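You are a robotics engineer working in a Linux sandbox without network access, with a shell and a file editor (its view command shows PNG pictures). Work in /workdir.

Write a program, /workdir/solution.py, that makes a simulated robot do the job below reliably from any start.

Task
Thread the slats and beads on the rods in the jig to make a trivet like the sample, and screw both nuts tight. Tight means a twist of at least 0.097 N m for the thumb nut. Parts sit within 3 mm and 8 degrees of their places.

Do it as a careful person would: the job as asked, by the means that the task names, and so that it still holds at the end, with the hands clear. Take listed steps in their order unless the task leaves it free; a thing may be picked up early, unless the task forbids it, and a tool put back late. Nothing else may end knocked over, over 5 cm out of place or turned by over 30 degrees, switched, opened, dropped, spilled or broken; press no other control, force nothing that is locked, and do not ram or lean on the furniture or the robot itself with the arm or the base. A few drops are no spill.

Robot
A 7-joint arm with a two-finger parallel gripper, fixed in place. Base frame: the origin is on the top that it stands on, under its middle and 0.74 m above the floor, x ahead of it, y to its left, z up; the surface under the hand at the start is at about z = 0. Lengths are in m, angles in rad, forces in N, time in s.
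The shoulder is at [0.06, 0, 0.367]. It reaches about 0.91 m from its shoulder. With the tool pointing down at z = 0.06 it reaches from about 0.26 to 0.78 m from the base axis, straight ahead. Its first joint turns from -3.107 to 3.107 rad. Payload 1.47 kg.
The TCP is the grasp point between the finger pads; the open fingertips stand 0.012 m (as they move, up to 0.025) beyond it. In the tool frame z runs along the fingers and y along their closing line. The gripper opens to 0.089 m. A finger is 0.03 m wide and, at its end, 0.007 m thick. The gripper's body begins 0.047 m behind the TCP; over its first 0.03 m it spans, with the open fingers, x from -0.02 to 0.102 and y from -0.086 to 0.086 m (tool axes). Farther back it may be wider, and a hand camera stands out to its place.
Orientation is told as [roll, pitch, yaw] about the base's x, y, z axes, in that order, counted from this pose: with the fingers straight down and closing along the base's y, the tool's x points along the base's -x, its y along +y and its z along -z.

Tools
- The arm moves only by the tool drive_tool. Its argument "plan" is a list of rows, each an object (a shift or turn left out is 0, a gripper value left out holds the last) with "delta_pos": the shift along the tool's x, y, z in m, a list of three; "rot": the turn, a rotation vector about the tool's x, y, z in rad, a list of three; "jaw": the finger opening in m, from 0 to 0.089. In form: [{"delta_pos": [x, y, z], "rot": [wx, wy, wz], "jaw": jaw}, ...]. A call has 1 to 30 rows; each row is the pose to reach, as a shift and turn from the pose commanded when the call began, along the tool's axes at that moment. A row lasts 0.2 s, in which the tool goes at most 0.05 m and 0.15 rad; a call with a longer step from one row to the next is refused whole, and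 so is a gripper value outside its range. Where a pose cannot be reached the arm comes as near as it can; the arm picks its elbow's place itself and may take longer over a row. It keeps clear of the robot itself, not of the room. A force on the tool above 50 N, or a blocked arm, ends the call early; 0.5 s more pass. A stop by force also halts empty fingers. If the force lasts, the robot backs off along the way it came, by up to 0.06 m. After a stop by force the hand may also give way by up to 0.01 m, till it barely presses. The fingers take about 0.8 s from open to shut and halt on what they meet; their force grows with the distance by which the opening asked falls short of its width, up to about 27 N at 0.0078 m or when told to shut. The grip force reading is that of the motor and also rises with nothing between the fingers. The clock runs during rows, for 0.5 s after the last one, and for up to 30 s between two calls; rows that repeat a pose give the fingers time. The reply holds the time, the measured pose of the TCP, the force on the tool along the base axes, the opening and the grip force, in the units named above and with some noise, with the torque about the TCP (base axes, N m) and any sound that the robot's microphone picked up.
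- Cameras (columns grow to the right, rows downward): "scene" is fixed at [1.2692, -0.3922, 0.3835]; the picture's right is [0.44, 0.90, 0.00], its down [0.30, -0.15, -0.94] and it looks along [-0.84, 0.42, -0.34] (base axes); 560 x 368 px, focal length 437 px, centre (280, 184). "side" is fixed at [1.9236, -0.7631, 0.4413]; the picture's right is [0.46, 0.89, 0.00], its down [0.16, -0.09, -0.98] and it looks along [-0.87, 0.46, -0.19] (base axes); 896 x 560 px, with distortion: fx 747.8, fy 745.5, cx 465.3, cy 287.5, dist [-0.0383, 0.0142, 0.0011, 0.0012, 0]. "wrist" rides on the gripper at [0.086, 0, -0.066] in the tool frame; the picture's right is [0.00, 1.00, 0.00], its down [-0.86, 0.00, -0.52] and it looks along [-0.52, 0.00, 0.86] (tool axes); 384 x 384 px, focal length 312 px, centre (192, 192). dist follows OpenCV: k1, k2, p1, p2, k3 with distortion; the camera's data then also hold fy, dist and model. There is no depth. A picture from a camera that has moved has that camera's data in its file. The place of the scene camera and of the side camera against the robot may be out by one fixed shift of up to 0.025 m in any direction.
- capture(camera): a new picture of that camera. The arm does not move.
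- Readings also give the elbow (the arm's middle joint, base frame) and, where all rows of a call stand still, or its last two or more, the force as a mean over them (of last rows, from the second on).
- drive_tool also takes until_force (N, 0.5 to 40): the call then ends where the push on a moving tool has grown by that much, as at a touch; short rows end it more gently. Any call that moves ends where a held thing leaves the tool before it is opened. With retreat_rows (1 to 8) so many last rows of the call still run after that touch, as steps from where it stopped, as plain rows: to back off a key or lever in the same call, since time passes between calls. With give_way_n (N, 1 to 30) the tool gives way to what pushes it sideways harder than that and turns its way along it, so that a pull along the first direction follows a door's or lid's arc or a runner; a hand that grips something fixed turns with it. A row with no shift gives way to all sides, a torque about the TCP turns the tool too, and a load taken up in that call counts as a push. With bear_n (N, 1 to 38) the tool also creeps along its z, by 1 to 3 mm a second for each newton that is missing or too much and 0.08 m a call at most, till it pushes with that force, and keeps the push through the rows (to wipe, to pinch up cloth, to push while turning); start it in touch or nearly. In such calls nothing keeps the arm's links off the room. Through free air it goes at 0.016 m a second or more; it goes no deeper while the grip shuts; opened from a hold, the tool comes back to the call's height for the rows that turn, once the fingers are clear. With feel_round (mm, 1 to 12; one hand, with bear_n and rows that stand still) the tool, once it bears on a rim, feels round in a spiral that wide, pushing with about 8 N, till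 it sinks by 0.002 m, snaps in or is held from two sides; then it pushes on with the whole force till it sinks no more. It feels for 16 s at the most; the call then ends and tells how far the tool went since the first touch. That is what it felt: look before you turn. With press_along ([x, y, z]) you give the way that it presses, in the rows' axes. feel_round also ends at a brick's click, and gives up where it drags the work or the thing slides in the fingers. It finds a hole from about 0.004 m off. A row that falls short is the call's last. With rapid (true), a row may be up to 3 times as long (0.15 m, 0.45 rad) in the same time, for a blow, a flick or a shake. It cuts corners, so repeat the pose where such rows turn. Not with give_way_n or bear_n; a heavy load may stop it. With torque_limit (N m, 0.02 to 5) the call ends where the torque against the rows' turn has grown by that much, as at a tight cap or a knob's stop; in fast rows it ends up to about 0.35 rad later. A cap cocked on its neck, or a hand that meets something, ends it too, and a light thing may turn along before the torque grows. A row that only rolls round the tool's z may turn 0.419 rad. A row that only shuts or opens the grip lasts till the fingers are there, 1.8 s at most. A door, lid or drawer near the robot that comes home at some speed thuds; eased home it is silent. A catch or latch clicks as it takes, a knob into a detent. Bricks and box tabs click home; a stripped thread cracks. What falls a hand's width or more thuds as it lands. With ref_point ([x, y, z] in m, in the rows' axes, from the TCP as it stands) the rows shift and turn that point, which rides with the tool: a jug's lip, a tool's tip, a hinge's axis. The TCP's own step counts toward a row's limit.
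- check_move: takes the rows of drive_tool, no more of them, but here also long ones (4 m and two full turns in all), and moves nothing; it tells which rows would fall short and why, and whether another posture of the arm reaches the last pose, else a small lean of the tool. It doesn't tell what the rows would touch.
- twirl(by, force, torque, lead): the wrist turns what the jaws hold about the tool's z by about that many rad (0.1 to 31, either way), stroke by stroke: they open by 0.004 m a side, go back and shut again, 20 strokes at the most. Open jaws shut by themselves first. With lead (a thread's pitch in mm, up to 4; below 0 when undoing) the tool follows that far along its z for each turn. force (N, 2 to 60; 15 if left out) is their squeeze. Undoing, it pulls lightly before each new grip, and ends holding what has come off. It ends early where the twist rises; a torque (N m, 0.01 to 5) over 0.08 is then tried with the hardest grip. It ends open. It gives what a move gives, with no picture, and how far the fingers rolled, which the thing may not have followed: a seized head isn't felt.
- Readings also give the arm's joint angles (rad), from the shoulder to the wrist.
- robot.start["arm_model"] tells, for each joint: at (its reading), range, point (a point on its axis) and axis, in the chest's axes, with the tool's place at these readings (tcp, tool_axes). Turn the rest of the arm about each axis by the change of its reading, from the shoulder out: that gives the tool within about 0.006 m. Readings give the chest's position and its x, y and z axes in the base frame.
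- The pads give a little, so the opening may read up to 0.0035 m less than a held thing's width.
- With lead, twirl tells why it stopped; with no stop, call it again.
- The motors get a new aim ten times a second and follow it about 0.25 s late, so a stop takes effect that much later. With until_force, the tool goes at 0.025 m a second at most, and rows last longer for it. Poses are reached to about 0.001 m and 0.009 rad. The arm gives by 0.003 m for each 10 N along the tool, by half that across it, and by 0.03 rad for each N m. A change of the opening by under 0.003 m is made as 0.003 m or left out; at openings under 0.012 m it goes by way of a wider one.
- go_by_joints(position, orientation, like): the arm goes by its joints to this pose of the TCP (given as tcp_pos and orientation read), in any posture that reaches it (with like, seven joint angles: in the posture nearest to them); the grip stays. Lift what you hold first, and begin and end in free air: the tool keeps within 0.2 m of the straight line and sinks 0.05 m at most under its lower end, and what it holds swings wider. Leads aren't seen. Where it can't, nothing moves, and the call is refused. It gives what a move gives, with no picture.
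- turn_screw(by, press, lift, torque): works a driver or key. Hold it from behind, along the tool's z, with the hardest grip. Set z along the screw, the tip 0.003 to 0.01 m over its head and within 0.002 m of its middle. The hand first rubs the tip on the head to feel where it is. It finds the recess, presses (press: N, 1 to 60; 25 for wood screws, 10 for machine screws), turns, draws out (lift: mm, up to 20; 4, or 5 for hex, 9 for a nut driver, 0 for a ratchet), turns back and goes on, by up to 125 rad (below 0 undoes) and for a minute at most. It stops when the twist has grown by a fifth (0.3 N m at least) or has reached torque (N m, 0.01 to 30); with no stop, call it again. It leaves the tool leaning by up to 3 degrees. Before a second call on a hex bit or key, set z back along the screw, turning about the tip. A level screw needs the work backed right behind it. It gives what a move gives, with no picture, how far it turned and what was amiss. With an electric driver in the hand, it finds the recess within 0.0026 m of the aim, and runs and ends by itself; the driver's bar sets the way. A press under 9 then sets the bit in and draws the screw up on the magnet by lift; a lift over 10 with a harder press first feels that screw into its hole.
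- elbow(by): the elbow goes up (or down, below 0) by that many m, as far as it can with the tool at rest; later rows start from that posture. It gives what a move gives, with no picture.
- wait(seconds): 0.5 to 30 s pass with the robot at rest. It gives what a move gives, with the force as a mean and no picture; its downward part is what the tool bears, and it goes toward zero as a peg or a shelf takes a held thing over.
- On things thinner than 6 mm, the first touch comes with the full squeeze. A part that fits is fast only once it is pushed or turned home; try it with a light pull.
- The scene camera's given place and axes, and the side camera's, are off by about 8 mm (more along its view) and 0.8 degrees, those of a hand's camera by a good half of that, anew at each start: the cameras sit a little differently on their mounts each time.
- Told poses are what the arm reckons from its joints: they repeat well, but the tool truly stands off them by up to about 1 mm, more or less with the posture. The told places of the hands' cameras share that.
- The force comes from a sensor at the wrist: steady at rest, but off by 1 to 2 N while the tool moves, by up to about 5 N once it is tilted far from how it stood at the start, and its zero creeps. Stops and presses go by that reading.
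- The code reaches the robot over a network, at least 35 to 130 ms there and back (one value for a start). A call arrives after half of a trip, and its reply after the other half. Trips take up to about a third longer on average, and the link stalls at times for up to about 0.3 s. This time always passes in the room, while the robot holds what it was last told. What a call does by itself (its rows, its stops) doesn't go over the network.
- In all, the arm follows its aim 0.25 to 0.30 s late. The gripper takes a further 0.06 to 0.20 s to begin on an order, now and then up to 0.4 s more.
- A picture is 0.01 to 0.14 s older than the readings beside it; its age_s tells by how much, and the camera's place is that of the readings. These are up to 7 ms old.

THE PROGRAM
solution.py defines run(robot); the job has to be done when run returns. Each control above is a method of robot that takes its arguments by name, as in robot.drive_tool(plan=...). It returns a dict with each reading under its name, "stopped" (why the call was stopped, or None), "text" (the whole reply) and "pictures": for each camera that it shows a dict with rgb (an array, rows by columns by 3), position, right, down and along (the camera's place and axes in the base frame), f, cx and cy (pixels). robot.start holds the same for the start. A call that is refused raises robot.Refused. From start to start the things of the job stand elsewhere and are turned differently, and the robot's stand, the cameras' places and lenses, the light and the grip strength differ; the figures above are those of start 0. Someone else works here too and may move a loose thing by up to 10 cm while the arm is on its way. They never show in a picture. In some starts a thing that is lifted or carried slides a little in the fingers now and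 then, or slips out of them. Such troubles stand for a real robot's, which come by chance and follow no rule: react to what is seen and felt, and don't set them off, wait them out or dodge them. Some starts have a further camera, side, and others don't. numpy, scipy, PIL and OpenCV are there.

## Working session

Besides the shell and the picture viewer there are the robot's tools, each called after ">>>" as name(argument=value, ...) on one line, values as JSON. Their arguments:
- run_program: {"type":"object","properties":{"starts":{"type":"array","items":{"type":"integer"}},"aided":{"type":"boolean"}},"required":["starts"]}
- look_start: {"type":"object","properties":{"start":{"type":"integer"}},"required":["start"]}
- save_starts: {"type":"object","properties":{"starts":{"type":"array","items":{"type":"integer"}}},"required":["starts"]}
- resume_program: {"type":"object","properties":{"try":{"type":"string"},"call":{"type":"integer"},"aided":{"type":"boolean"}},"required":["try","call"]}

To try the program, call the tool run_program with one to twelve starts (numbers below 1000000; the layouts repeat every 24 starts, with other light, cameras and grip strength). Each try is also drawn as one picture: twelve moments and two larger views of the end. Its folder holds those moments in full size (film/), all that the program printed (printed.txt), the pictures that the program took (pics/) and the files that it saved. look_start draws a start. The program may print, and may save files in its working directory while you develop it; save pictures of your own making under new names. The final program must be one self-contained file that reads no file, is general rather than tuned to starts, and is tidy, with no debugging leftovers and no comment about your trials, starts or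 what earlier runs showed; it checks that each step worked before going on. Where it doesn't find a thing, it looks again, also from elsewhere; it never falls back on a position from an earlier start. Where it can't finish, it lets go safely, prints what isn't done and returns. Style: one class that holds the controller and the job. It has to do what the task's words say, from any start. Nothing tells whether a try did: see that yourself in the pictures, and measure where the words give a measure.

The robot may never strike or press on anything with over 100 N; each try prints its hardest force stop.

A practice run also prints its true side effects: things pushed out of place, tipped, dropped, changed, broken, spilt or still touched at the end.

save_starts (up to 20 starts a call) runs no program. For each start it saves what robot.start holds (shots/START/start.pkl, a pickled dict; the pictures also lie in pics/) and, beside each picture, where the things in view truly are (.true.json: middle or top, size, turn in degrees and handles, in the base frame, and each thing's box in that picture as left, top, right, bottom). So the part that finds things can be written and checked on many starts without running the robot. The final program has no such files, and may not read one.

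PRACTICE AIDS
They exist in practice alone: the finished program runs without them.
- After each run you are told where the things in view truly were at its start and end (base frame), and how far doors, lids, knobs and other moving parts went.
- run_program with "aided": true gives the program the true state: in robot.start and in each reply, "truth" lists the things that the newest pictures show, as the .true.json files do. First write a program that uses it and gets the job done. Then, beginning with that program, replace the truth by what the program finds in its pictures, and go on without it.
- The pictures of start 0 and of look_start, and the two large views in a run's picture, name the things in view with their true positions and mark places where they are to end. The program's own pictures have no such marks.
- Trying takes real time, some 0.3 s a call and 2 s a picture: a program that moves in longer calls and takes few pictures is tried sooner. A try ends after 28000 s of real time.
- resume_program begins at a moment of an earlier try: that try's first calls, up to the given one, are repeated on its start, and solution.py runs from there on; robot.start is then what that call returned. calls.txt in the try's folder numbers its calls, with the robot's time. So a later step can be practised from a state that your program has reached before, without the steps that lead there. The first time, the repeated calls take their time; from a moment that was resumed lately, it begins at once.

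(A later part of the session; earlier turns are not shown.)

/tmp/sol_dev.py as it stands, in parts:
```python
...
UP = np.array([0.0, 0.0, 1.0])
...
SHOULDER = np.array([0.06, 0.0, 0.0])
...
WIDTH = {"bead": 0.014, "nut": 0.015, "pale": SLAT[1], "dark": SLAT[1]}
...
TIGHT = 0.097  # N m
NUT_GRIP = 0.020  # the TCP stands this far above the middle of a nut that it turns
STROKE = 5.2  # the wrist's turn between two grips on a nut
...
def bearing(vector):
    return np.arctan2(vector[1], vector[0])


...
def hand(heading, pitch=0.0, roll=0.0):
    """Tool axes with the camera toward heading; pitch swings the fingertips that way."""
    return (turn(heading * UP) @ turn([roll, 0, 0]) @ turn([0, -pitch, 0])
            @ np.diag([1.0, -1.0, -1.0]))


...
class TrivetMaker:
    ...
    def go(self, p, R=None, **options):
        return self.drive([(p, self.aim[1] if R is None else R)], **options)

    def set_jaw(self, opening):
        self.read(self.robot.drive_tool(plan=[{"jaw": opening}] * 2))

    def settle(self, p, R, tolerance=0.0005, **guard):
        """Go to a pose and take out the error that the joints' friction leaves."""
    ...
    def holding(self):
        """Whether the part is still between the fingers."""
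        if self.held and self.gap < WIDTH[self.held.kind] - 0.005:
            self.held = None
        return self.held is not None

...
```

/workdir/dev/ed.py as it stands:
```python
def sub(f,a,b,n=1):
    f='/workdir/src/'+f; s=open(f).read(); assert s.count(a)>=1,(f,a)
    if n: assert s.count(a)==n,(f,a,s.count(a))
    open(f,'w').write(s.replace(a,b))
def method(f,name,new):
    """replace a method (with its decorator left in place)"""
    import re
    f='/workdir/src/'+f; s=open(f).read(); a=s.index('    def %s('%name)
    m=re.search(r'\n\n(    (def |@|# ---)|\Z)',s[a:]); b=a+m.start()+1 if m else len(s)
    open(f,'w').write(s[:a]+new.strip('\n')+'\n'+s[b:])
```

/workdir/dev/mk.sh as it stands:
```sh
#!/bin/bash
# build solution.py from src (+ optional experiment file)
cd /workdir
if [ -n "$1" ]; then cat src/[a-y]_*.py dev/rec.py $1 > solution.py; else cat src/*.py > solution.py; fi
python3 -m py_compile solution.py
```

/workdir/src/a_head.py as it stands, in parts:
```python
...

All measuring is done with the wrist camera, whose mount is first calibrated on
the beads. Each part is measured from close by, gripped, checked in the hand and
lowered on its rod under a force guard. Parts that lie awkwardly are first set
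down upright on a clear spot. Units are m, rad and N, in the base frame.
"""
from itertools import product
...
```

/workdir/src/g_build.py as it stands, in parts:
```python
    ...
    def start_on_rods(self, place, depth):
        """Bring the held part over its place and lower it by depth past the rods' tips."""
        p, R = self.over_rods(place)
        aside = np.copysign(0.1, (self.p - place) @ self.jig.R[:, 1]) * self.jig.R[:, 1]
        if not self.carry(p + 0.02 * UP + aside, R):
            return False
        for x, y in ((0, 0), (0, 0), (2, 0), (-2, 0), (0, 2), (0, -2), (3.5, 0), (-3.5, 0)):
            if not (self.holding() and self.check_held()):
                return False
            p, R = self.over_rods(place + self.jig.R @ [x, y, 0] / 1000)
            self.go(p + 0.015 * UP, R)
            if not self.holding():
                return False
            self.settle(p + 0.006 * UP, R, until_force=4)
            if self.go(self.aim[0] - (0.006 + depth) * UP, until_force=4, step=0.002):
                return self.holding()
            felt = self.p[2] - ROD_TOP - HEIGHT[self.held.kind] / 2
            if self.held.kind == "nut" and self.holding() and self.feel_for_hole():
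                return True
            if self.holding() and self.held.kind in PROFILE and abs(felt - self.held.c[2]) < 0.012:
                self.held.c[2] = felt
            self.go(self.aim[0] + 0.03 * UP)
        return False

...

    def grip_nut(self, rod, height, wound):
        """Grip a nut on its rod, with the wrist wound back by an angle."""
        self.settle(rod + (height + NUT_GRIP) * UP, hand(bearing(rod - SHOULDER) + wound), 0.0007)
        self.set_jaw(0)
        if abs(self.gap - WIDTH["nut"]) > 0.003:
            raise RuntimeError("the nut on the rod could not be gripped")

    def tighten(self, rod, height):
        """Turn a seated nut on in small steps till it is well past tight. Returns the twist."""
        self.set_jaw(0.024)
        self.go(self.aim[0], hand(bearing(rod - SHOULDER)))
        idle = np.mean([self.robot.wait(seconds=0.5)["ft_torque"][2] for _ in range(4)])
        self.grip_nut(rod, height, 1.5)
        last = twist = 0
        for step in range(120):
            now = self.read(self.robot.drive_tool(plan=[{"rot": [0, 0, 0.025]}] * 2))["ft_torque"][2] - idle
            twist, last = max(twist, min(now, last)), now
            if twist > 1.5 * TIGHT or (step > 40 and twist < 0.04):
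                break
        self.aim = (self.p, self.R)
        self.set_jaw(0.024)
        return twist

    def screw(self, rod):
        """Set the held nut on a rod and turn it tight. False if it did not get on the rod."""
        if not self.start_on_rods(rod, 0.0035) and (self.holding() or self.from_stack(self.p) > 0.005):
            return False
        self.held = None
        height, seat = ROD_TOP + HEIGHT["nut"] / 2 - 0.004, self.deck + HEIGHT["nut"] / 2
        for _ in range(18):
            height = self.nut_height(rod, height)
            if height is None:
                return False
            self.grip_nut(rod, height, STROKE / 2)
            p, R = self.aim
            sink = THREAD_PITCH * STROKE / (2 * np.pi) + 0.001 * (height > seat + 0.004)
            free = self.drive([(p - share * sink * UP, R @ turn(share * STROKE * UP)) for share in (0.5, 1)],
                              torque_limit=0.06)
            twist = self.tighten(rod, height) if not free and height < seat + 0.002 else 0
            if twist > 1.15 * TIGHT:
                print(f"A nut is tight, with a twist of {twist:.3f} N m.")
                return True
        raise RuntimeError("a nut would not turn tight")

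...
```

```bash
cd /workdir/dev; python3 - <<'E'
from ed import *
sub('g_build.py','''            self.go(p + 0.015 * UP, R)
            if not self.holding():
                return False
''','''            if not (self.go(p + 0.015 * UP, R) and self.holding()):
                return False
''')
method('g_build.py','grip_nut','''
    def grip_nut(self, rod, height, wound):
        """Grip a nut on its rod, with the wrist wound back by an angle. False if none is there."""
        self.settle(rod + (height + NUT_GRIP) * UP, hand(bearing(rod - SHOULDER) + wound), 0.0007)
        self.set_jaw(0)
        gripped = abs(self.gap - WIDTH["nut"]) < 0.003
        if not gripped:
            self.set_jaw(0.024)
        return gripped
''')
sub('g_build.py','''        self.grip_nut(rod, height, 1.5)
''','''        if not self.grip_nut(rod, height, 1.5):
            return 0
''')
sub('g_build.py','''            if height is None:
                return False
            self.grip_nut(rod, height, STROKE / 2)
''','''            if height is None or not self.grip_nut(rod, height, STROKE / 2):
                return False
''')
sub('g_build.py','twist > 1.5 * TIGHT','twist > 1.6 * TIGHT')
E
cd ..; python3 dev/summ.py '023_start[678][1-46-9]' | grep -v -E 'tighten|heard|INJECT|left the tool|went since' | cut -c1-140; grep -c take_stock runs/023_*/notes.txt | tr '\n' ' '; grep -h nut_height runs/02[23]_start*/notes.txt | wc -l; for f in runs/02[23]_start*/notes.txt; do awk '/nut_height/{n++} /screw\(/{printf "%d ",n; n=0}' $f; done
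```

```text
== 023_start66 A nut is tight, with a twist of 0.160 N m.
A nut is tight, with a twist of 0.170 N m. | refused 0 stock 2 putdown 5 calls 910
== 023_start67 A nut is tight, with a twist of 0.143 N m.
A nut is tight, with a twist of 0.143 N m. | refused 0 stock 4 putdown 3 calls 1240
   #584 drive stopped at [392.6 362.2 210.9] aim [392.7 362.1 201.4] F [0.2 0.7 1.5] guard row 3
== 023_start69 A nut is tight, with a twist of 0.150 N m.
A nut is tight, with a twist of 0.150 N m. | refused 0 stock 5 putdown 4 calls 1047
   #89 drive stopped at [ 253.8 -355.4 199.2] aim [ 253.5 -354.8 197.2] F [0. 0.5 0.8] guard row 6
   #487 measure(bead[ 208.8 -311.3 6.9] y43 t90 m0.61 h0.07 v2, [3]) -> False TRUE thumb nut [ 156. -277. 21.] y140 t0
== 023_start71 A nut is tight, with a twist of 0.150 N m.
A nut is tight, with a twist of 0.170 N m. | refused 0 stock 6 putdown 8 calls 1153
== 023_start72 A nut is tight, with a twist of 0.152 N m.
A nut is tight, with a twist of 0.158 N m. | refused 0 stock 3 putdown 5 calls 955
   #237 pick(bead[482.4 194.2 6.3] y0 t0 m0.77 h1.54 v6) -> False gap 28.1 held None
   #519 drive stopped at [532.1 78.3 199.1] aim [532.1 78.1 197.4] F [ 0.7 -0.1 0.1] guard row 6
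   #566 drive stopped at [627.1 78.4 199. ] aim [626.6 78. 197.3] F [ 0.5 -0.3 0.5] guard row 6
== 023_start73 A nut is tight, with a twist of 0.152 N m.
A nut is tight, with a twist of 0.152 N m. | refused 0 stock 4 putdown 4 calls 1023
   #88 measure(bead[389.7 -5. 6.3] y0 t0 m0.88 h0.88 v13, [namespace(p=array([0.35560061, 0.015232) -> False TRUE black bead [393. 66. 6.] y
   #134 drive stopped at [433.6 -71.6 200.6] aim [432.65 -71.42 197.3 ] F [0.1 0.2 0.4] guard row 6
   #594 drive stopped at [480.6 -71.8 193.2] aim [480. -70.77 152.85] F [ 0.9 0. -0.4] guard row 3
   #621 drive stopped at [432.6 -71.4 199.2] aim [432. -71.3 197.9] F [1. 0.1 0.3] guard row 6
   #842 drive stopped at [528.3 -71.5 201.8] aim [528.38 -71.11 199.1 ] F [ 0.4 0. -0.1] guard row 5
   #843 feel_for_hole() -> True [528.1 -72.4 197.2] chest axes: [[1.0, 0.0, 0.0], [0.0, 1.0, 0.0], [0.0, 0.0, 1.0]]
== 023_start76 A nut is tight, with a twist of 0.173 N m.
A nut is tight, with a twist of 0.172 N m. | refused 0 stock 7 putdown 7 calls 1131
   #66 measure(bead[ 539.4 -140.3 6.3] y0 t0 m0.88 h0.75 v11, [3]) -> False TRUE black bead [ 496. -186. 6.] y9 t0
   #682 screw([482. -72.6 0. ]) -> False
== 023_start81 A nut is tight, with a twist of 0.202 N m.
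A nut is tight, with a twist of 0.170 N m. | refused 0 stock 9 putdown 10 calls 1347
   #99 drive stopped at [629.2 -23.3 199.8] aim [628.8 -23.1 196.9] F [0. 0.1 0.8] guard row 6
   #194 pick(bead[ 571.7 -142.6 6.3] y0 t0 m0.84 h1.23 v9) -> False gap 28.0 held None
   #640 drive stopped at [581.2 -23. 201.6] aim [581.22 -22.6 198.55] F [-0.9 -0.1 0.3] guard row 6
   #648 drive stopped at [581.1 -22.5 201.1] aim [581.22 -22.72 197.88] F [ 0.2 -0.2 -0.7] guard row 6
   #656 drive stopped at [582.3 -22.4 202.1] aim [582.68 -22.56 197.53] F [-0.5 -0.3 -0.3] guard row 6
   #796 seen_seated(bead, [629. -23. 0.], 0.1369) -> False
   #803 felt_seated(bead, [629. -23. 0.], 0.1369) -> False
== 023_start83 A nut is tight, with a twist of 0.150 N m.
A nut is tight, with a twist of 0.140 N m. | refused 0 stock 8 putdown 9 calls 1505
   #133 seen_seated(pale, [530.4 -72.5 0. ], 0.0391) -> False
   #138 felt_seated(pale, [530.4 -72.5 0. ], 0.0391) -> False
   #610 seen_seated(bead, [578.5 -72.4 0. ], 0.1093) -> False
   #617 felt_seated(bead, [578.5 -72.4 0. ], 0.1093) -> False
   #936 drive stopped at [483. -72.3 201.8] aim [482.76 -72.49 198.6 ] F [-2. -0.1 -0.6] guard row 5
   #937 feel_for_hole() -> True [480.6 -72.4 196.9] chest axes: [[1.0, 0.0, 0.0], [0.0, 1.0, 0.0], [0.0, 0.0, 1.0]]
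   #1102 drive stopped at [579.5 -72.6 201. ] aim [579.31 -72.42 198.2 ] F [-2.4 0.1 -1.9] guard row 5
   #1103 feel_for_hole() -> True [580. -73.5 196.1] chest axes: [[1.0, 0.0, 0.0001], [0.0, 1.0, 0.0], [-0.0001, 0.0, 1.0]]
runs/023_start65/notes.txt:5 runs/023_start66/notes.txt:2 runs/023_start67/notes.txt:4 runs/023_start69/notes.txt:5 runs/023_start71/notes.txt:6 runs/023_start72/notes.txt:3 runs/023_start73/notes.txt:4 runs/023_start76/notes.txt:7 runs/023_start81/notes.txt:9 runs/023_start83/notes.txt:8 355
8 8 8 8 8 8 8 8 8 8 8 8 8 8 8 8 8 8 8 8 8 8 8 8 1 8 8 8 8 8 8 8 8 8 8 8 8 0 8 8 8 8 8 8 
```

```bash
cd /workdir; sed -n '/#59[0-9] /p;/#60[0-9] /p' runs/023_start73/notes.txt | cut -c1-150; echo; sed -n '/#6[3-6][0-9] /p' runs/023_start81/notes.txt | cut -c1-130; echo; sed -n '/#51[0-9] /p;/#52[0-9] /p;/#56[0-9] /p;/#57[0-3] /p' runs/023_start72/notes.txt | cut -c1-130
```

```text
 #593 start_on_rods([480.  -71.3   0. ], 0.0050) -> True  
    #594 drive stopped at [480.6 -71.8 193.2] aim [480.   -70.77 152.85] F [ 0.9  0.  -0.4] stopped in row 3: the force on the tool changed by as much
 #599 seen_seated(dark, [480.  -71.3   0. ], 0.1219) -> True  
#599 add(dark, [0, 1]) -> None  
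  #599 grip_for(bead[ 304.2 -258.6    6.3] y0 t0 m0.95 h0.64 v8) -> pose[ 304. -259.   28.] tilt 0 gap 28 cost 0.0 room 20.0 sq True  
  #609 measure(bead[ 304.6 -258.6    6.3] y0 t0 m0.87 h1.62 v8, [3]) -> True TRUE black bead [ 304. -259.    6.] y152 t0 
  #609 grip_for(bead[ 304.6 -258.6    6.3] y0 t0 m0.87 h1.62 v8) -> pose[ 305. -259.   28.] tilt 0 gap 28 cost 0.0 room 20.0 sq True  

  #630 measure(dark[659.8 120.5   7.5] y11 t0 m0.76 h1.56 v0, [3]) -> True TRUE dark slat [659. 121.   8.] y11 t0 
  #630 grip_for(dark[659.8 120.5   7.5] y11 t0 m0.76 h1.56 v0) -> pose[660. 121.  28.] tilt 0 gap 30 cost 0.0 room 20.0 sq True  
 #634 pick(dark[659.8 120.5   7.5] y11 t0 m0.76 h1.56 v0) -> True gap 16.0 held dark[ 0.5  0.  21.1] y0 t0 m0.76 h1.56 v0 
  #636 check_held() -> True dark[ 0.5  0.  21.5] y-0 t0 m0.76 h1.56 v0 
    #640 drive stopped at [581.2 -23.  201.6] aim [581.22 -22.6  198.55] F [-0.9 -0.1  0.3] stopped in row 6: the force on the too
  #642 check_held() -> True dark[ 0.6  0.  21.5] y-0 t0 m0.78 h1.56 v0 
    #648 drive stopped at [581.1 -22.5 201.1] aim [581.22 -22.72 197.88] F [ 0.2 -0.2 -0.7] stopped in row 6: the force on the too
  #650 check_held() -> True dark[ 0.6  0.  21.5] y-0 t0 m0.78 h1.56 v0 
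    #656 drive stopped at [582.3 -22.4 202.1] aim [582.68 -22.56 197.53] F [-0.5 -0.3 -0.3] stopped in row 6: the force on the too
  #658 check_held() -> True dark[ 0.6  0.  21.5] y-0 t0 m0.78 h1.56 v0 
 #661 start_on_rods([581.  -22.6   0. ], 0.0050) -> True  
 #667 seen_seated(dark, [581.  -22.6   0. ], 0.1219) -> True  
#667 add(dark, [0, 1]) -> None  
  #667 grip_for(bead[240.2 -82.6   6.3] y0 t0 m0.92 h0.96 v4) -> pose[244. -84.  30.] tilt 10 gap 28 cost 5.4 room 7.7 sq False  

 #511 pick(bead[ 399.7 -101.3    6.3] y0 t0 m0.80 h1.32 v3) -> True gap 14.5 held bead[-0.5  0.  21.9] y-90 t0 m0.80 h1.32 v3 
  #513 check_held() -> True bead[ 0.2  0.  21.9] y-147 t0 m0.84 h1.32 v3 
    #515 INJECT tip bead [532.2  78.1 208.6]
    #519 drive stopped at [532.1  78.3 199.1] aim [532.1  78.1 197.4] F [ 0.7 -0.1  0.1] stopped in row 6: the force on the tool c
 #520 start_on_rods([531.9  77.8   0. ], 0.0050) -> False  
 #524 seen_seated(bead, [531.9  77.8   0. ], 0.1369) -> True  
#524 add(bead, [0]) -> None  
  #524 grip_for(bead[251.5  92.1   6.3] y0 t0 m0.94 h1.30 v6) -> pose[247.  91.  30.] tilt 10 gap 28 cost 6.2 room 9.4 sq False  
  #560 check_held() -> True bead[ 1.4  0.  22.1] y-93 t0 m0.84 h1.65 v0 
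    #562 INJECT tip bead [626.6  78.  208.3]
    #566 drive stopped at [627.1  78.4 199. ] aim [626.6  78.  197.3] F [ 0.5 -0.3  0.5] stopped in row 6: the force on the tool c
 #567 start_on_rods([628.  78.   0.], 0.0050) -> False  
 #571 seen_seated(bead, [628.  78.   0.], 0.1369) -> True  
#571 add(bead, [1]) -> None  
  #571 grip_for(pale[892.3 -53.8  16.5] y73 t15 m0.91 h1.26 v3) -> pose[875. -87.  43.] tilt 36 gap 53 cost 26.7 room 4.0 sq False
```

```bash
cd /workdir/dev; python3 - <<'E'
from ed import *
sub('a_head.py','''All measuring is done with the wrist camera, whose mount is first calibrated on
the beads. Each part is measured from close by, gripped, checked in the hand and
lowered on its rod under a force guard. Parts that lie awkwardly are first set
down upright on a clear spot. Units are m, rad and N, in the base frame.
''','''The scene camera only tells on which side the table is. All measuring is done
with the wrist camera, whose mount is first calibrated on the beads. Each part is
measured from close by, gripped, checked in the hand, lowered on its rod under a
force guard and then seen or felt to be seated. Parts that lie awkwardly are first
set down upright on a clear spot, and one that is lost is searched for. The nuts
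are turned till the wrist's torque sensor shows that they are tight.
Units are m, rad and N, in the base frame.
''')
E
cd ..; dev/mk.sh; grep -n -i -E 'truth|open\(|pickle|debug|trial|start [0-9]|note\(|imwrite|time\.' solution.py; grep -n 'print(' solution.py; grep -c '^class ' solution.py; tail -32 solution.py; md5sum solution.py; cp solution.py /tmp/final_v1.py
```

```text
952:                print(f"Looking again: {problem}.")
1488:                print(f"A nut is tight, with a twist of {twist:.3f} N m.")
1530:            print("The trivet is built and both nuts are tight.")
1533:            print(f"Not finished: {problem}. Still to be fitted: {left}.")
1
        for colour in ORDER:
            self.add("bead", [0])
            self.add("bead", [1])
            self.add(colour, [0, 1])
        self.fasten(0)
        self.fasten(1)

    def withdraw(self):
        """Set down what the hand holds and take the hand clear of the work."""
        if self.holding():
            try:
                self.put_down()
            except RuntimeError:
                self.go(self.aim[0] * [1, 1, 0], until_force=3, step=0.005)
                self.let_go()
        elif self.gap < 0.02:
            self.set_jaw(0.024)
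        self.rise()

    def work(self):
        """Do the whole job, or say what is left of it."""
        try:
            self.build()
            print("The trivet is built and both nuts are tight.")
        except Exception as problem:
            left = ", ".join(f"{count} x {kind}" for kind, count in self.wanted.items() if count)
            print(f"Not finished: {problem}. Still to be fitted: {left}.")
        self.withdraw()


def run(robot):
    TrivetMaker(robot).work()
fd4d1e607006a7868aa2b3faed840bd9  solution.py
```

>>> run_program(starts=[101,102,103,106,108,109,111,113,114,118,122,123])

```text
start 101: the program ran to its end; ended at 1319 s after 783 calls; force stops 0; side effects: none; picture: runs/024_start101/film.png
truly, at the start (base frame, m): black bead middle [0.301, 0.055, 0.006], turned -121.0 degrees; black bead middle [0.492, -0.171, 0.006], turned 137.0 degrees; pale slat middle [0.739, -0.085, 0.016], turned -3.0 degrees; black bead middle [0.659, -0.129, 0.006], turned 100.0 degrees; black bead middle [0.462, 0.112, 0.006], turned 34.0 degrees; dark slat middle [0.754, -0.208, 0.008], turned 146.0 degrees; black bead middle [0.182, -0.216, 0.006], turned 126.0 degrees; black bead middle [0.445, -0.202, 0.006], turned 173.0 degrees; pale slat middle [0.597, 0.017, 0.008], turned 12.0 degrees; black bead middle [0.439, -0.136, 0.006], turned 162.0 degrees; black bead middle [0.258, -0.252, 0.006], turned -83.0 degrees; dark slat middle [0.848, 0.143, 0.008], turned -126.0 degrees; black bead middle [0.527, -0.157, 0.006], turned 89.0 degrees; black bead middle [0.339, 0.021, 0.006], turned -171.0 degrees; pale slat middle [0.621, 0.143, 0.008], turned -66.0 degrees; thumb nut middle [0.393, 0.067, 0.009], turned 3.0 degrees
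truly, at the end (base frame, m): black bead middle [0.578, -0.073, 0.116], turned -23.0 degrees; black bead middle [0.578, -0.073, 0.061], turned 154.0 degrees; pale slat middle [0.53, -0.072, 0.102], turned 0.0 degrees; black bead middle [0.578, -0.073, 0.033], turned 111.0 degrees; black bead middle [0.482, -0.072, 0.116], turned 18.0 degrees; dark slat middle [0.529, -0.072, 0.075], turned 180.0 degrees; black bead middle [0.577, -0.072, 0.143], turned -172.0 degrees; black bead middle [0.482, -0.072, 0.088], turned -154.0 degrees; pale slat middle [0.529, -0.072, 0.047], turned 0.0 degrees; black bead middle [0.482, -0.072, 0.033], turned -105.0 degrees; black bead middle [0.482, -0.072, 0.143], turned -24.0 degrees; dark slat middle [0.53, -0.072, 0.13], turned 180.0 degrees; black bead middle [0.482, -0.072, 0.061], turned 112.0 degrees; black bead middle [0.577, -0.072, 0.088], turned -145.0 degrees; pale slat middle [0.53, -0.072, 0.157], turned -1.0 degrees; thumb nut middle [0.578, -0.072, 0.173], turned 2.0 degrees
A nut is tight, with a twist of 0.160 N m.
A nut is tight, with a twist of 0.160 N m.
The trivet is built and both nuts are tight.

start 102: the program ran to its end; ended at 1556 s after 979 calls; force stops 0; side effects: none; picture: runs/024_start102/film.png
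truly, at the start (base frame, m): black bead middle [0.219, -0.505, 0.006], turned 85.0 degrees; black bead middle [0.22, -0.188, 0.006], turned 113.0 degrees; pale slat middle [0.472, -0.316, 0.008], turned -36.0 degrees; black bead middle [0.183, -0.09, 0.006], turned 93.0 degrees; black bead middle [0.325, -0.27, 0.006], turned 170.0 degrees; dark slat middle [0.404, -0.748, 0.008], turned 101.0 degrees; black bead middle [0.264, -0.223, 0.006], turned 104.0 degrees; black bead middle [0.073, -0.406, 0.006], turned 36.0 degrees; pale slat middle [0.282, -0.611, 0.008], turned 51.0 degrees; black bead middle [0.141, -0.418, 0.006], turned -178.0 degrees; black bead middle [0.259, -0.575, 0.006], turned 99.0 degrees; dark slat middle [0.533, -0.62, 0.016], turned -2.0 degrees; black bead middle [0.162, -0.458, 0.006], turned 82.0 degrees; black bead middle [0.135, -0.487, 0.006], turned 132.0 degrees; pale slat middle [0.621, -0.451, 0.008], turned -143.0 degrees; thumb nut middle [0.402, -0.333, 0.009], turned -60.0 degrees
truly, at the end (base frame, m): black bead middle [0.255, -0.356, 0.061], turned 98.0 degrees; black bead middle [0.254, -0.356, 0.088], turned 112.0 degrees; pale slat middle [0.288, -0.39, 0.102], turned -45.0 degrees; black bead middle [0.322, -0.424, 0.143], turned 67.0 degrees; black bead middle [0.254, -0.356, 0.116], turned 159.0 degrees; dark slat middle [0.288, -0.391, 0.13], turned 135.0 degrees; black bead middle [0.255, -0.356, 0.033], turned 133.0 degrees; black bead middle [0.322, -0.424, 0.116], turned 76.0 degrees; pale slat middle [0.289, -0.39, 0.047], turned 135.0 degrees; black bead middle [0.323, -0.424, 0.033], turned -136.0 degrees; black bead middle [0.322, -0.424, 0.088], turned 106.0 degrees; dark slat middle [0.288,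 -0.39, 0.075], turned -46.0 degrees; black bead middle [0.322, -0.424, 0.061], turned 104.0 degrees; black bead middle [0.255, -0.356, 0.143], turned 162.0 degrees; pale slat middle [0.288, -0.39, 0.157], turned 135.0 degrees; thumb nut middle [0.322, -0.424, 0.173], turned 130.0 degrees
A nut is tight, with a twist of 0.158 N m.
A nut is tight, with a twist of 0.158 N m.
The trivet is built and both nuts are tight.

start 103: the program ran to its end; ended at 1263 s after 765 calls; force stops 0; side effects: none; picture: runs/024_start103/film.png
truly, at the start (base frame, m): black bead middle [0.431, -0.22, 0.006], turned 26.0 degrees; black bead middle [0.463, -0.163, 0.006], turned -30.0 degrees; pale slat middle [0.838, -0.048, 0.016], turned -7.0 degrees; black bead middle [0.476, 0.084, 0.006], turned -155.0 degrees; black bead middle [0.368, -0.138, 0.006], turned 81.0 degrees; dark slat middle [0.587, -0.165, 0.008], turned 13.0 degrees; black bead middle [0.406, -0.103, 0.006], turned 8.0 degrees; black bead middle [0.348, 0.061, 0.006], turned -155.0 degrees; pale slat middle [0.68, -0.232, 0.008], turned 167.0 degrees; black bead middle [0.412, 0.143, 0.006], turned -143.0 degrees; black bead middle [0.414, 0.053, 0.006], turned -119.0 degrees; dark slat middle [0.733, 0.169, 0.008], turned 93.0 degrees; black bead middle [0.289, 0.087, 0.006], turned -31.0 degrees; black bead middle [0.339, -0.203, 0.006], turned -12.0 degrees; pale slat middle [0.584, 0.069, 0.008], turned -35.0 degrees; thumb nut middle [0.206, -0.214, 0.009], turned -37.0 degrees
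truly, at the end (base frame, m): black bead middle [0.528, -0.023, 0.143], turned 61.0 degrees; black bead middle [0.527, -0.022, 0.088], turned -22.0 degrees; pale slat middle [0.48, -0.023, 0.157], turned 0.0 degrees; black bead middle [0.528, -0.022, 0.061], turned -151.0 degrees; black bead middle [0.432, -0.022, 0.088], turned 112.0 degrees; dark slat middle [0.48, -0.022, 0.075], turned 0.0 degrees; black bead middle [0.528, -0.022, 0.033], turned 12.0 degrees; black bead middle [0.432, -0.022, 0.061], turned -148.0 degrees; pale slat middle [0.48, -0.022, 0.102], turned 180.0 degrees; black bead middle [0.527, -0.023, 0.116], turned -146.0 degrees; black bead middle [0.432, -0.022, 0.033], turned -152.0 degrees; dark slat middle [0.48, -0.022, 0.13], turned 0.0 degrees; black bead middle [0.432, -0.022, 0.116], turned -58.0 degrees; black bead middle [0.432, -0.022, 0.143], turned 22.0 degrees; pale slat middle [0.48, -0.022, 0.047], turned -1.0 degrees; thumb nut middle [0.528, -0.022, 0.173], turned -82.0 degrees
A nut is tight, with a twist of 0.160 N m.
A nut is tight, with a twist of 0.170 N m.
The trivet is built and both nuts are tight.

start 106: the program ran to its end; ended at 1674 s after 1101 calls; force stops 0; side effects: none; picture: runs/024_start106/film.png
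truly, at the start (base frame, m): black bead middle [0.386, -0.154, 0.006], turned 178.0 degrees; black bead middle [0.456, -0.156, 0.006], turned 85.0 degrees; pale slat middle [0.746, -0.294, 0.008], turned 172.0 degrees; black bead middle [0.403, 0.064, 0.006], turned -1.0 degrees; black bead middle [0.168, 0.015, 0.006], turned 6.0 degrees; dark slat middle [0.863, -0.158, 0.008], turned -89.0 degrees; black bead middle [0.399, -0.246, 0.006], turned 16.0 degrees; black bead middle [0.496, -0.2, 0.006], turned 64.0 degrees; pale slat middle [0.579, 0.002, 0.008], turned 11.0 degrees; black bead middle [0.357, -0.014, 0.006], turned 136.0 degrees; black bead middle [0.366, -0.204, 0.006], turned 39.0 degrees; dark slat middle [0.761, 0.113, 0.008], turned 120.0 degrees; black bead middle [0.482, 0.1, 0.006], turned 43.0 degrees; black bead middle [0.423, 0.013, 0.006], turned 66.0 degrees; pale slat middle [0.591, -0.202, 0.008], turned -56.0 degrees; thumb nut middle [0.226, -0.288, 0.009], turned -118.0 degrees
truly, at the end (base frame, m): black bead middle [0.528, -0.072, 0.033], turned -145.0 degrees; black bead middle [0.431, -0.072, 0.061], turned 122.0 degrees; pale slat middle [0.48, -0.073, 0.157], turned 180.0 degrees; black bead middle [0.433, -0.072, 0.116], turned -22.0 degrees; black bead middle [0.528, -0.073, 0.143], turned -4.0 degrees; dark slat middle [0.48, -0.073, 0.13], turned 0.0 degrees; black bead middle [0.432, -0.072, 0.143], turned 53.0 degrees; black bead middle [0.432, -0.072, 0.088], turned 89.0 degrees; pale slat middle [0.48, -0.072, 0.047], turned 0.0 degrees; black bead middle [0.432, -0.072, 0.033], turned 151.0 degrees; black bead middle [0.528, -0.073, 0.088], turned 56.0 degrees; dark slat middle [0.48, -0.072, 0.075], turned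 180.0 degrees; black bead middle [0.528, -0.072, 0.116], turned 34.0 degrees; black bead middle [0.528, -0.072, 0.061], turned 90.0 degrees; pale slat middle [0.48, -0.072, 0.102], turned 0.0 degrees; thumb nut middle [0.528, -0.072, 0.173], turned -129.0 degrees
Looking again: the sample was not found.
A nut is tight, with a twist of 0.155 N m.
A nut is tight, with a twist of 0.178 N m.
The trivet is built and both nuts are tight.

start 108: the program ran to its end; ended at 1405 s after 916 calls; force stops 0; side effects: none; picture: runs/024_start108/film.png
truly, at the start (base frame, m): black bead middle [0.406, -0.399, 0.006], turned 161.0 degrees; black bead middle [0.441, -0.438, 0.006], turned -172.0 degrees; pale slat middle [0.318, -0.408, 0.008], turned -35.0 degrees; black bead middle [0.259, 0.001, 0.006], turned -6.0 degrees; black bead middle [0.493, -0.235, 0.006], turned 147.0 degrees; dark slat middle [0.64, -0.268, 0.008], turned 127.0 degrees; black bead middle [0.43, -0.135, 0.006], turned -121.0 degrees; black bead middle [0.48, -0.46, 0.006], turned -81.0 degrees; pale slat middle [0.545, -0.574, 0.013], turned -23.0 degrees; black bead middle [0.32, -0.297, 0.006], turned 55.0 degrees; black bead middle [0.545, -0.406, 0.006], turned 174.0 degrees; dark slat middle [0.658, -0.475, 0.018], turned 115.0 degrees; black bead middle [0.393, -0.36, 0.006], turned -138.0 degrees; black bead middle [0.424, -0.088, 0.006], turned 152.0 degrees; pale slat middle [0.742, -0.254, 0.008], turned -45.0 degrees; thumb nut middle [0.254, -0.309, 0.009], turned -40.0 degrees
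truly, at the end (base frame, m): black bead middle [0.499, -0.318, 0.088], turned 151.0 degrees; black bead middle [0.432, -0.25, 0.116], turned -145.0 degrees; pale slat middle [0.466, -0.284, 0.047], turned -46.0 degrees; black bead middle [0.499, -0.318, 0.143], turned -55.0 degrees; black bead middle [0.431, -0.25, 0.033], turned 42.0 degrees; dark slat middle [0.465, -0.284, 0.075], turned 134.0 degrees; black bead middle [0.432, -0.25, 0.061], turned -178.0 degrees; black bead middle [0.499, -0.318, 0.116], turned -77.0 degrees; pale slat middle [0.465, -0.285, 0.157], turned -45.0 degrees; black bead middle [0.432, -0.251, 0.088], turned 73.0 degrees; black bead middle [0.499, -0.318, 0.033], turned 132.0 degrees; dark slat middle [0.465, -0.285, 0.13], turned 135.0 degrees; black bead middle [0.499, -0.319, 0.061], turned -139.0 degrees; black bead middle [0.432, -0.251, 0.143], turned 112.0 degrees; pale slat middle [0.465, -0.285, 0.102], turned -45.0 degrees; thumb nut middle [0.499, -0.318, 0.173], turned -121.0 degrees
A nut is tight, with a twist of 0.125 N m.
A nut is tight, with a twist of 0.128 N m.
The trivet is built and both nuts are tight.

start 109: the program ran to its end; ended at 1487 s after 942 calls; force stops 0; side effects: none; picture: runs/024_start109/film.png
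truly, at the start (base frame, m): black bead middle [0.231, -0.094, 0.018], turned 54.0 degrees; black bead middle [0.539, 0.062, 0.006], turned 98.0 degrees; pale slat middle [0.569, -0.181, 0.008], turned 153.0 degrees; black bead middle [0.423, 0.066, 0.006], turned -176.0 degrees; black bead middle [0.298, -0.202, 0.006], turned -72.0 degrees; dark slat middle [0.872, -0.132, 0.016], turned 158.0 degrees; black bead middle [0.335, 0.141, 0.006], turned -53.0 degrees; black bead middle [0.227, 0.144, 0.006], turned 156.0 degrees; pale slat middle [0.72, -0.063, 0.017], turned -4.0 degrees; black bead middle [0.397, -0.097, 0.006], turned -134.0 degrees; black bead middle [0.456, 0.051, 0.006], turned -28.0 degrees; dark slat middle [0.799, 0.212, 0.008], turned 58.0 degrees; black bead middle [0.343, -0.078, 0.018], turned -91.0 degrees; black bead middle [0.309, -0.068, 0.018], turned 117.0 degrees; pale slat middle [0.505, 0.172, 0.008], turned 134.0 degrees; thumb nut middle [0.466, -0.149, 0.009], turned -97.0 degrees
truly, at the end (base frame, m): black bead middle [0.578, -0.022, 0.116], turned 77.0 degrees; black bead middle [0.578, -0.022, 0.033], turned 126.0 degrees; pale slat middle [0.53, -0.022, 0.102], turned 180.0 degrees; black bead middle [0.482, -0.022, 0.061], turned 161.0 degrees; black bead middle [0.483, -0.022, 0.143], turned -23.0 degrees; dark slat middle [0.53, -0.022, 0.075], turned 180.0 degrees; black bead middle [0.482, -0.022, 0.116], turned -76.0 degrees; black bead middle [0.578, -0.023, 0.143], turned 101.0 degrees; pale slat middle [0.53, -0.022, 0.047], turned 0.0 degrees; black bead middle [0.578, -0.022, 0.061], turned -134.0 degrees; black bead middle [0.481, -0.022, 0.033], turned -4.0 degrees; dark slat middle [0.531, -0.022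, 0.13], turned 0.0 degrees; black bead middle [0.482, -0.022, 0.088], turned -59.0 degrees; black bead middle [0.578, -0.023, 0.088], turned 120.0 degrees; pale slat middle [0.53, -0.023, 0.157], turned 180.0 degrees; thumb nut middle [0.482, -0.022, 0.173], turned -171.0 degrees
A nut is tight, with a twist of 0.150 N m.
A nut is tight, with a twist of 0.173 N m.
The trivet is built and both nuts are tight.

start 111: the program ran to its end; ended at 1343 s after 867 calls; force stops 0; side effects: none; picture: runs/024_start111/film.png
truly, at the start (base frame, m): black bead middle [0.038, -0.231, 0.006], turned -81.0 degrees; black bead middle [0.055, -0.306, 0.006], turned -56.0 degrees; pale slat middle [0.342, -0.481, 0.008], turned -44.0 degrees; black bead middle [0.308, -0.525, 0.006], turned 147.0 degrees; black bead middle [0.439, -0.125, 0.006], turned 67.0 degrees; dark slat middle [0.337, -0.392, 0.008], turned -44.0 degrees; black bead middle [0.197, -0.408, 0.006], turned 3.0 degrees; black bead middle [0.194, -0.178, 0.018], turned 22.0 degrees; pale slat middle [0.47, -0.676, 0.014], turned -171.0 degrees; black bead middle [0.276, -0.061, 0.006], turned -76.0 degrees; black bead middle [0.263, -0.39, 0.006], turned 1.0 degrees; dark slat middle [0.543, -0.339, 0.008], turned 159.0 degrees; black bead middle [0.106, -0.318, 0.006], turned 115.0 degrees; black bead middle [0.43, -0.275, 0.006], turned 158.0 degrees; pale slat middle [0.701, -0.367, 0.008], turned 29.0 degrees; thumb nut middle [0.096, -0.192, 0.009], turned -75.0 degrees
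truly, at the end (base frame, m): black bead middle [0.361, -0.321, 0.143], turned -24.0 degrees; black bead middle [0.428, -0.389, 0.116], turned -22.0 degrees; pale slat middle [0.394, -0.355, 0.047], turned -45.0 degrees; black bead middle [0.428, -0.389, 0.061], turned -175.0 degrees; black bead middle [0.361, -0.321, 0.088], turned 28.0 degrees; dark slat middle [0.394, -0.355, 0.075], turned -45.0 degrees; black bead middle [0.36, -0.321, 0.061], turned 13.0 degrees; black bead middle [0.428, -0.389, 0.143], turned 22.0 degrees; pale slat middle [0.394, -0.355, 0.157], turned 135.0 degrees; black bead middle [0.361, -0.321, 0.116], turned -115.0 degrees; black bead middle [0.428, -0.389, 0.033], turned 44.0 degrees; dark slat middle [0.395, -0.355, 0.13], turned 135.0 degrees; black bead middle [0.428, -0.389, 0.088], turned 166.0 degrees; black bead middle [0.36, -0.321, 0.033], turned 146.0 degrees; pale slat middle [0.394, -0.355, 0.102], turned -45.0 degrees; thumb nut middle [0.428, -0.389, 0.173], turned -172.0 degrees
A nut is tight, with a twist of 0.160 N m.
A nut is tight, with a twist of 0.165 N m.
The trivet is built and both nuts are tight.

start 113: the program ran to its end; ended at 1402 s after 829 calls; force stops 0; side effects: none; picture: runs/024_start113/film.png
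truly, at the start (base frame, m): black bead middle [0.462, 0.002, 0.006], turned -22.0 degrees; black bead middle [0.396, 0.221, 0.006], turned -96.0 degrees; pale slat middle [0.888, -0.024, 0.015], turned 79.0 degrees; black bead middle [0.505, -0.026, 0.006], turned -12.0 degrees; black bead middle [0.692, -0.058, 0.006], turned -145.0 degrees; dark slat middle [0.709, 0.058, 0.009], turned -89.0 degrees; black bead middle [0.517, 0.142, 0.006], turned -79.0 degrees; black bead middle [0.519, 0.236, 0.006], turned -94.0 degrees; pale slat middle [0.756, -0.118, 0.008], turned 1.0 degrees; black bead middle [0.506, 0.01, 0.006], turned 46.0 degrees; black bead middle [0.531, 0.272, 0.006], turned 11.0 degrees; dark slat middle [0.826, 0.247, 0.008], turned -15.0 degrees; black bead middle [0.62, 0.155, 0.006], turned -34.0 degrees; black bead middle [0.496, -0.13, 0.006], turned 112.0 degrees; pale slat middle [0.749, 0.012, 0.008], turned -92.0 degrees; thumb nut middle [0.244, 0.053, 0.009], turned 177.0 degrees
truly, at the end (base frame, m): black bead middle [0.628, 0.078, 0.061], turned -22.0 degrees; black bead middle [0.628, 0.078, 0.116], turned -150.0 degrees; pale slat middle [0.58, 0.078, 0.157], turned -1.0 degrees; black bead middle [0.532, 0.078, 0.088], turned -28.0 degrees; black bead middle [0.628, 0.078, 0.088], turned -148.0 degrees; dark slat middle [0.58, 0.078, 0.075], turned 180.0 degrees; black bead middle [0.532, 0.078, 0.033], turned -156.0 degrees; black bead middle [0.532, 0.078, 0.116], turned -96.0 degrees; pale slat middle [0.58, 0.078, 0.102], turned 0.0 degrees; black bead middle [0.628, 0.078, 0.033], turned 45.0 degrees; black bead middle [0.532, 0.078, 0.143], turned -23.0 degrees; dark slat middle [0.581, 0.078, 0.13], turned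 0.0 degrees; black bead middle [0.532, 0.078, 0.061], turned -59.0 degrees; black bead middle [0.628, 0.078, 0.143], turned 125.0 degrees; pale slat middle [0.58, 0.078, 0.047], turned 180.0 degrees; thumb nut middle [0.628, 0.078, 0.173], turned 104.0 degrees
A nut is tight, with a twist of 0.175 N m.
A nut is tight, with a twist of 0.173 N m.
The trivet is built and both nuts are tight.

start 114: the program ran to its end; ended at 1560 s after 992 calls; force stops 0; side effects: none; picture: runs/024_start114/film.png
truly, at the start (base frame, m): black bead middle [0.201, -0.146, 0.018], turned 106.0 degrees; black bead middle [0.299, -0.259, 0.006], turned 81.0 degrees; pale slat middle [0.724, -0.2, 0.018], turned 56.0 degrees; black bead middle [0.277, 0.056, 0.006], turned 121.0 degrees; black bead middle [0.375, -0.059, 0.006], turned -84.0 degrees; dark slat middle [0.783, -0.048, 0.015], turned -139.0 degrees; black bead middle [0.412, 0.062, 0.006], turned 140.0 degrees; black bead middle [0.412, -0.183, 0.006], turned -121.0 degrees; pale slat middle [0.531, -0.18, 0.008], turned -2.0 degrees; black bead middle [0.339, 0.047, 0.006], turned 57.0 degrees; black bead middle [0.442, -0.134, 0.006], turned -77.0 degrees; dark slat middle [0.799, 0.122, 0.008], turned -152.0 degrees; black bead middle [0.197, -0.192, 0.018], turned -2.0 degrees; black bead middle [0.506, 0.095, 0.006], turned 28.0 degrees; pale slat middle [0.582, 0.109, 0.008], turned 121.0 degrees; thumb nut middle [0.192, -0.077, 0.021], turned 9.0 degrees
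truly, at the end (base frame, m): black bead middle [0.482, -0.072, 0.143], turned 156.0 degrees; black bead middle [0.577, -0.073, 0.116], turned 112.0 degrees; pale slat middle [0.53, -0.072, 0.102], turned 0.0 degrees; black bead middle [0.482, -0.072, 0.116], turned 111.0 degrees; black bead middle [0.578, -0.072, 0.033], turned -95.0 degrees; dark slat middle [0.529, -0.072, 0.075], turned 180.0 degrees; black bead middle [0.578, -0.072, 0.088], turned 103.0 degrees; black bead middle [0.482, -0.072, 0.061], turned -112.0 degrees; pale slat middle [0.529, -0.072, 0.047], turned 0.0 degrees; black bead middle [0.577, -0.072, 0.061], turned 80.0 degrees; black bead middle [0.481, -0.072, 0.033], turned -10.0 degrees; dark slat middle [0.53, -0.072, 0.13], turned 180.0 degrees; black bead middle [0.578, -0.073, 0.143], turned 65.0 degrees; black bead middle [0.482, -0.072, 0.088], turned 25.0 degrees; pale slat middle [0.53, -0.073, 0.157], turned 180.0 degrees; thumb nut middle [0.482, -0.072, 0.173], turned -61.0 degrees
A nut is tight, with a twist of 0.220 N m.
A nut is tight, with a twist of 0.160 N m.
The trivet is built and both nuts are tight.

start 118: the program ran to its end; ended at 1344 s after 848 calls; force stops 0; side effects: none; picture: runs/024_start118/film.png
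truly, at the start (base frame, m): black bead middle [0.528, 0.102, 0.006], turned -161.0 degrees; black bead middle [0.331, 0.023, 0.018], turned 119.0 degrees; pale slat middle [0.661, 0.128, 0.008], turned 14.0 degrees; black bead middle [0.344, 0.133, 0.006], turned -76.0 degrees; black bead middle [0.573, -0.077, 0.006], turned -45.0 degrees; dark slat middle [0.885, -0.106, 0.016], turned 137.0 degrees; black bead middle [0.389, 0.178, 0.006], turned -41.0 degrees; black bead middle [0.517, -0.046, 0.006], turned 36.0 degrees; pale slat middle [0.532, -0.144, 0.008], turned 160.0 degrees; black bead middle [0.338, -0.154, 0.006], turned 75.0 degrees; black bead middle [0.231, 0.026, 0.006], turned 145.0 degrees; dark slat middle [0.724, -0.104, 0.008], turned 79.0 degrees; black bead middle [0.232, -0.147, 0.006], turned -35.0 degrees; black bead middle [0.435, 0.122, 0.006], turned 17.0 degrees; pale slat middle [0.795, 0.255, 0.008], turned 103.0 degrees; thumb nut middle [0.249, -0.048, 0.009], turned 23.0 degrees
truly, at the end (base frame, m): black bead middle [0.532, 0.029, 0.033], turned -157.0 degrees; black bead middle [0.532, 0.028, 0.088], turned 106.0 degrees; pale slat middle [0.58, 0.028, 0.047], turned 0.0 degrees; black bead middle [0.533, 0.028, 0.116], turned -106.0 degrees; black bead middle [0.628, 0.028, 0.033], turned -14.0 degrees; dark slat middle [0.581, 0.028, 0.13], turned 180.0 degrees; black bead middle [0.628, 0.027, 0.088], turned -71.0 degrees; black bead middle [0.628, 0.028, 0.061], turned -43.0 degrees; pale slat middle [0.581, 0.028, 0.102], turned 180.0 degrees; black bead middle [0.628, 0.028, 0.116], turned 124.0 degrees; black bead middle [0.533, 0.028, 0.143], turned 135.0 degrees; dark slat middle [0.58, 0.028, 0.075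], turned 0.0 degrees; black bead middle [0.628, 0.027, 0.143], turned 8.0 degrees; black bead middle [0.533, 0.028, 0.061], turned -9.0 degrees; pale slat middle [0.58, 0.027, 0.157], turned 0.0 degrees; thumb nut middle [0.628, 0.028, 0.173], turned -53.0 degrees
A nut is tight, with a twist of 0.163 N m.
A nut is tight, with a twist of 0.163 N m.
The trivet is built and both nuts are tight.

start 122: the program ran to its end; ended at 1385 s after 923 calls; force stops 0; side effects: none; picture: runs/024_start122/film.png
truly, at the start (base frame, m): black bead middle [0.359, -0.273, 0.006], turned 168.0 degrees; black bead middle [0.213, -0.074, 0.006], turned -117.0 degrees; pale slat middle [0.653, -0.258, 0.008], turned -160.0 degrees; black bead middle [0.557, 0.013, 0.006], turned -4.0 degrees; black bead middle [0.221, -0.138, 0.006], turned -31.0 degrees; dark slat middle [0.713, 0.095, 0.008], turned -23.0 degrees; black bead middle [0.745, -0.1, 0.006], turned 0.0 degrees; black bead middle [0.504, -0.278, 0.006], turned -34.0 degrees; pale slat middle [0.855, -0.044, 0.016], turned 19.0 degrees; black bead middle [0.459, -0.183, 0.006], turned 86.0 degrees; black bead middle [0.426, 0.03, 0.006], turned 150.0 degrees; dark slat middle [0.855, 0.104, 0.008], turned -87.0 degrees; black bead middle [0.501, -0.172, 0.006], turned 84.0 degrees; black bead middle [0.39, -0.121, 0.018], turned 102.0 degrees; pale slat middle [0.662, 0.001, 0.008], turned 162.0 degrees; thumb nut middle [0.415, 0.067, 0.009], turned 122.0 degrees
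truly, at the end (base frame, m): black bead middle [0.627, -0.072, 0.116], turned -159.0 degrees; black bead middle [0.532, -0.072, 0.143], turned -131.0 degrees; pale slat middle [0.58, -0.072, 0.102], turned 180.0 degrees; black bead middle [0.532, -0.072, 0.033], turned -21.0 degrees; black bead middle [0.628, -0.073, 0.143], turned 14.0 degrees; dark slat middle [0.58, -0.072, 0.075], turned -1.0 degrees; black bead middle [0.628, -0.072, 0.033], turned 37.0 degrees; black bead middle [0.532, -0.072, 0.116], turned -2.0 degrees; pale slat middle [0.58, -0.073, 0.157], turned 0.0 degrees; black bead middle [0.628, -0.072, 0.061], turned 126.0 degrees; black bead middle [0.627, -0.072, 0.088], turned 162.0 degrees; dark slat middle [0.58, -0.072, 0.13], turned 180.0 degrees; black bead middle [0.532, -0.072, 0.061], turned 84.0 degrees; black bead middle [0.532, -0.071, 0.088], turned 125.0 degrees; pale slat middle [0.58, -0.072, 0.047], turned 180.0 degrees; thumb nut middle [0.532, -0.072, 0.173], turned 15.0 degrees
A nut is tight, with a twist of 0.140 N m.
A nut is tight, with a twist of 0.130 N m.
The trivet is built and both nuts are tight.

start 123: the program ran to its end; ended at 1291 s after 803 calls; force stops 0; side effects: none; picture: runs/024_start123/film.png
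truly, at the start (base frame, m): black bead middle [0.36, 0.145, 0.006], turned -17.0 degrees; black bead middle [0.422, 0.046, 0.006], turned 70.0 degrees; pale slat middle [0.782, -0.217, 0.008], turned 7.0 degrees; black bead middle [0.428, -0.211, 0.006], turned 147.0 degrees; black bead middle [0.08, -0.195, 0.006], turned 11.0 degrees; dark slat middle [0.738, 0.038, 0.018], turned 152.0 degrees; black bead middle [0.464, 0.137, 0.006], turned 178.0 degrees; black bead middle [0.559, -0.148, 0.006], turned 51.0 degrees; pale slat middle [0.717, -0.155, 0.018], turned 173.0 degrees; black bead middle [0.287, -0.2, 0.006], turned -26.0 degrees; black bead middle [0.605, -0.104, 0.006], turned 121.0 degrees; dark slat middle [0.719, 0.209, 0.008], turned -27.0 degrees; black bead middle [0.264, 0.087, 0.006], turned 6.0 degrees; black bead middle [0.44, -0.134, 0.006], turned 40.0 degrees; pale slat middle [0.56, 0.23, 0.008], turned 64.0 degrees; thumb nut middle [0.565, 0.027, 0.009], turned 48.0 degrees
truly, at the end (base frame, m): black bead middle [0.528, -0.023, 0.088], turned -39.0 degrees; black bead middle [0.432, -0.022, 0.033], turned 68.0 degrees; pale slat middle [0.48, -0.023, 0.157], turned 0.0 degrees; black bead middle [0.528, -0.023, 0.116], turned 176.0 degrees; black bead middle [0.528, -0.023, 0.143], turned 98.0 degrees; dark slat middle [0.48, -0.022, 0.075], turned 180.0 degrees; black bead middle [0.432, -0.022, 0.088], turned 153.0 degrees; black bead middle [0.528, -0.022, 0.061], turned 67.0 degrees; pale slat middle [0.48, -0.023, 0.047], turned 180.0 degrees; black bead middle [0.432, -0.022, 0.143], turned 22.0 degrees; black bead middle [0.528, -0.022, 0.033], turned 122.0 degrees; dark slat middle [0.481, -0.022, 0.13], turned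 0.0 degrees; black bead middle [0.432, -0.022, 0.116], turned -23.0 degrees; black bead middle [0.432, -0.022, 0.061], turned 78.0 degrees; pale slat middle [0.48, -0.022, 0.102], turned 0.0 degrees; thumb nut middle [0.528, -0.022, 0.173], turned -162.0 degrees
A nut is tight, with a twist of 0.163 N m.
A nut is tight, with a twist of 0.185 N m.
The trivet is built and both nuts are tight.
```

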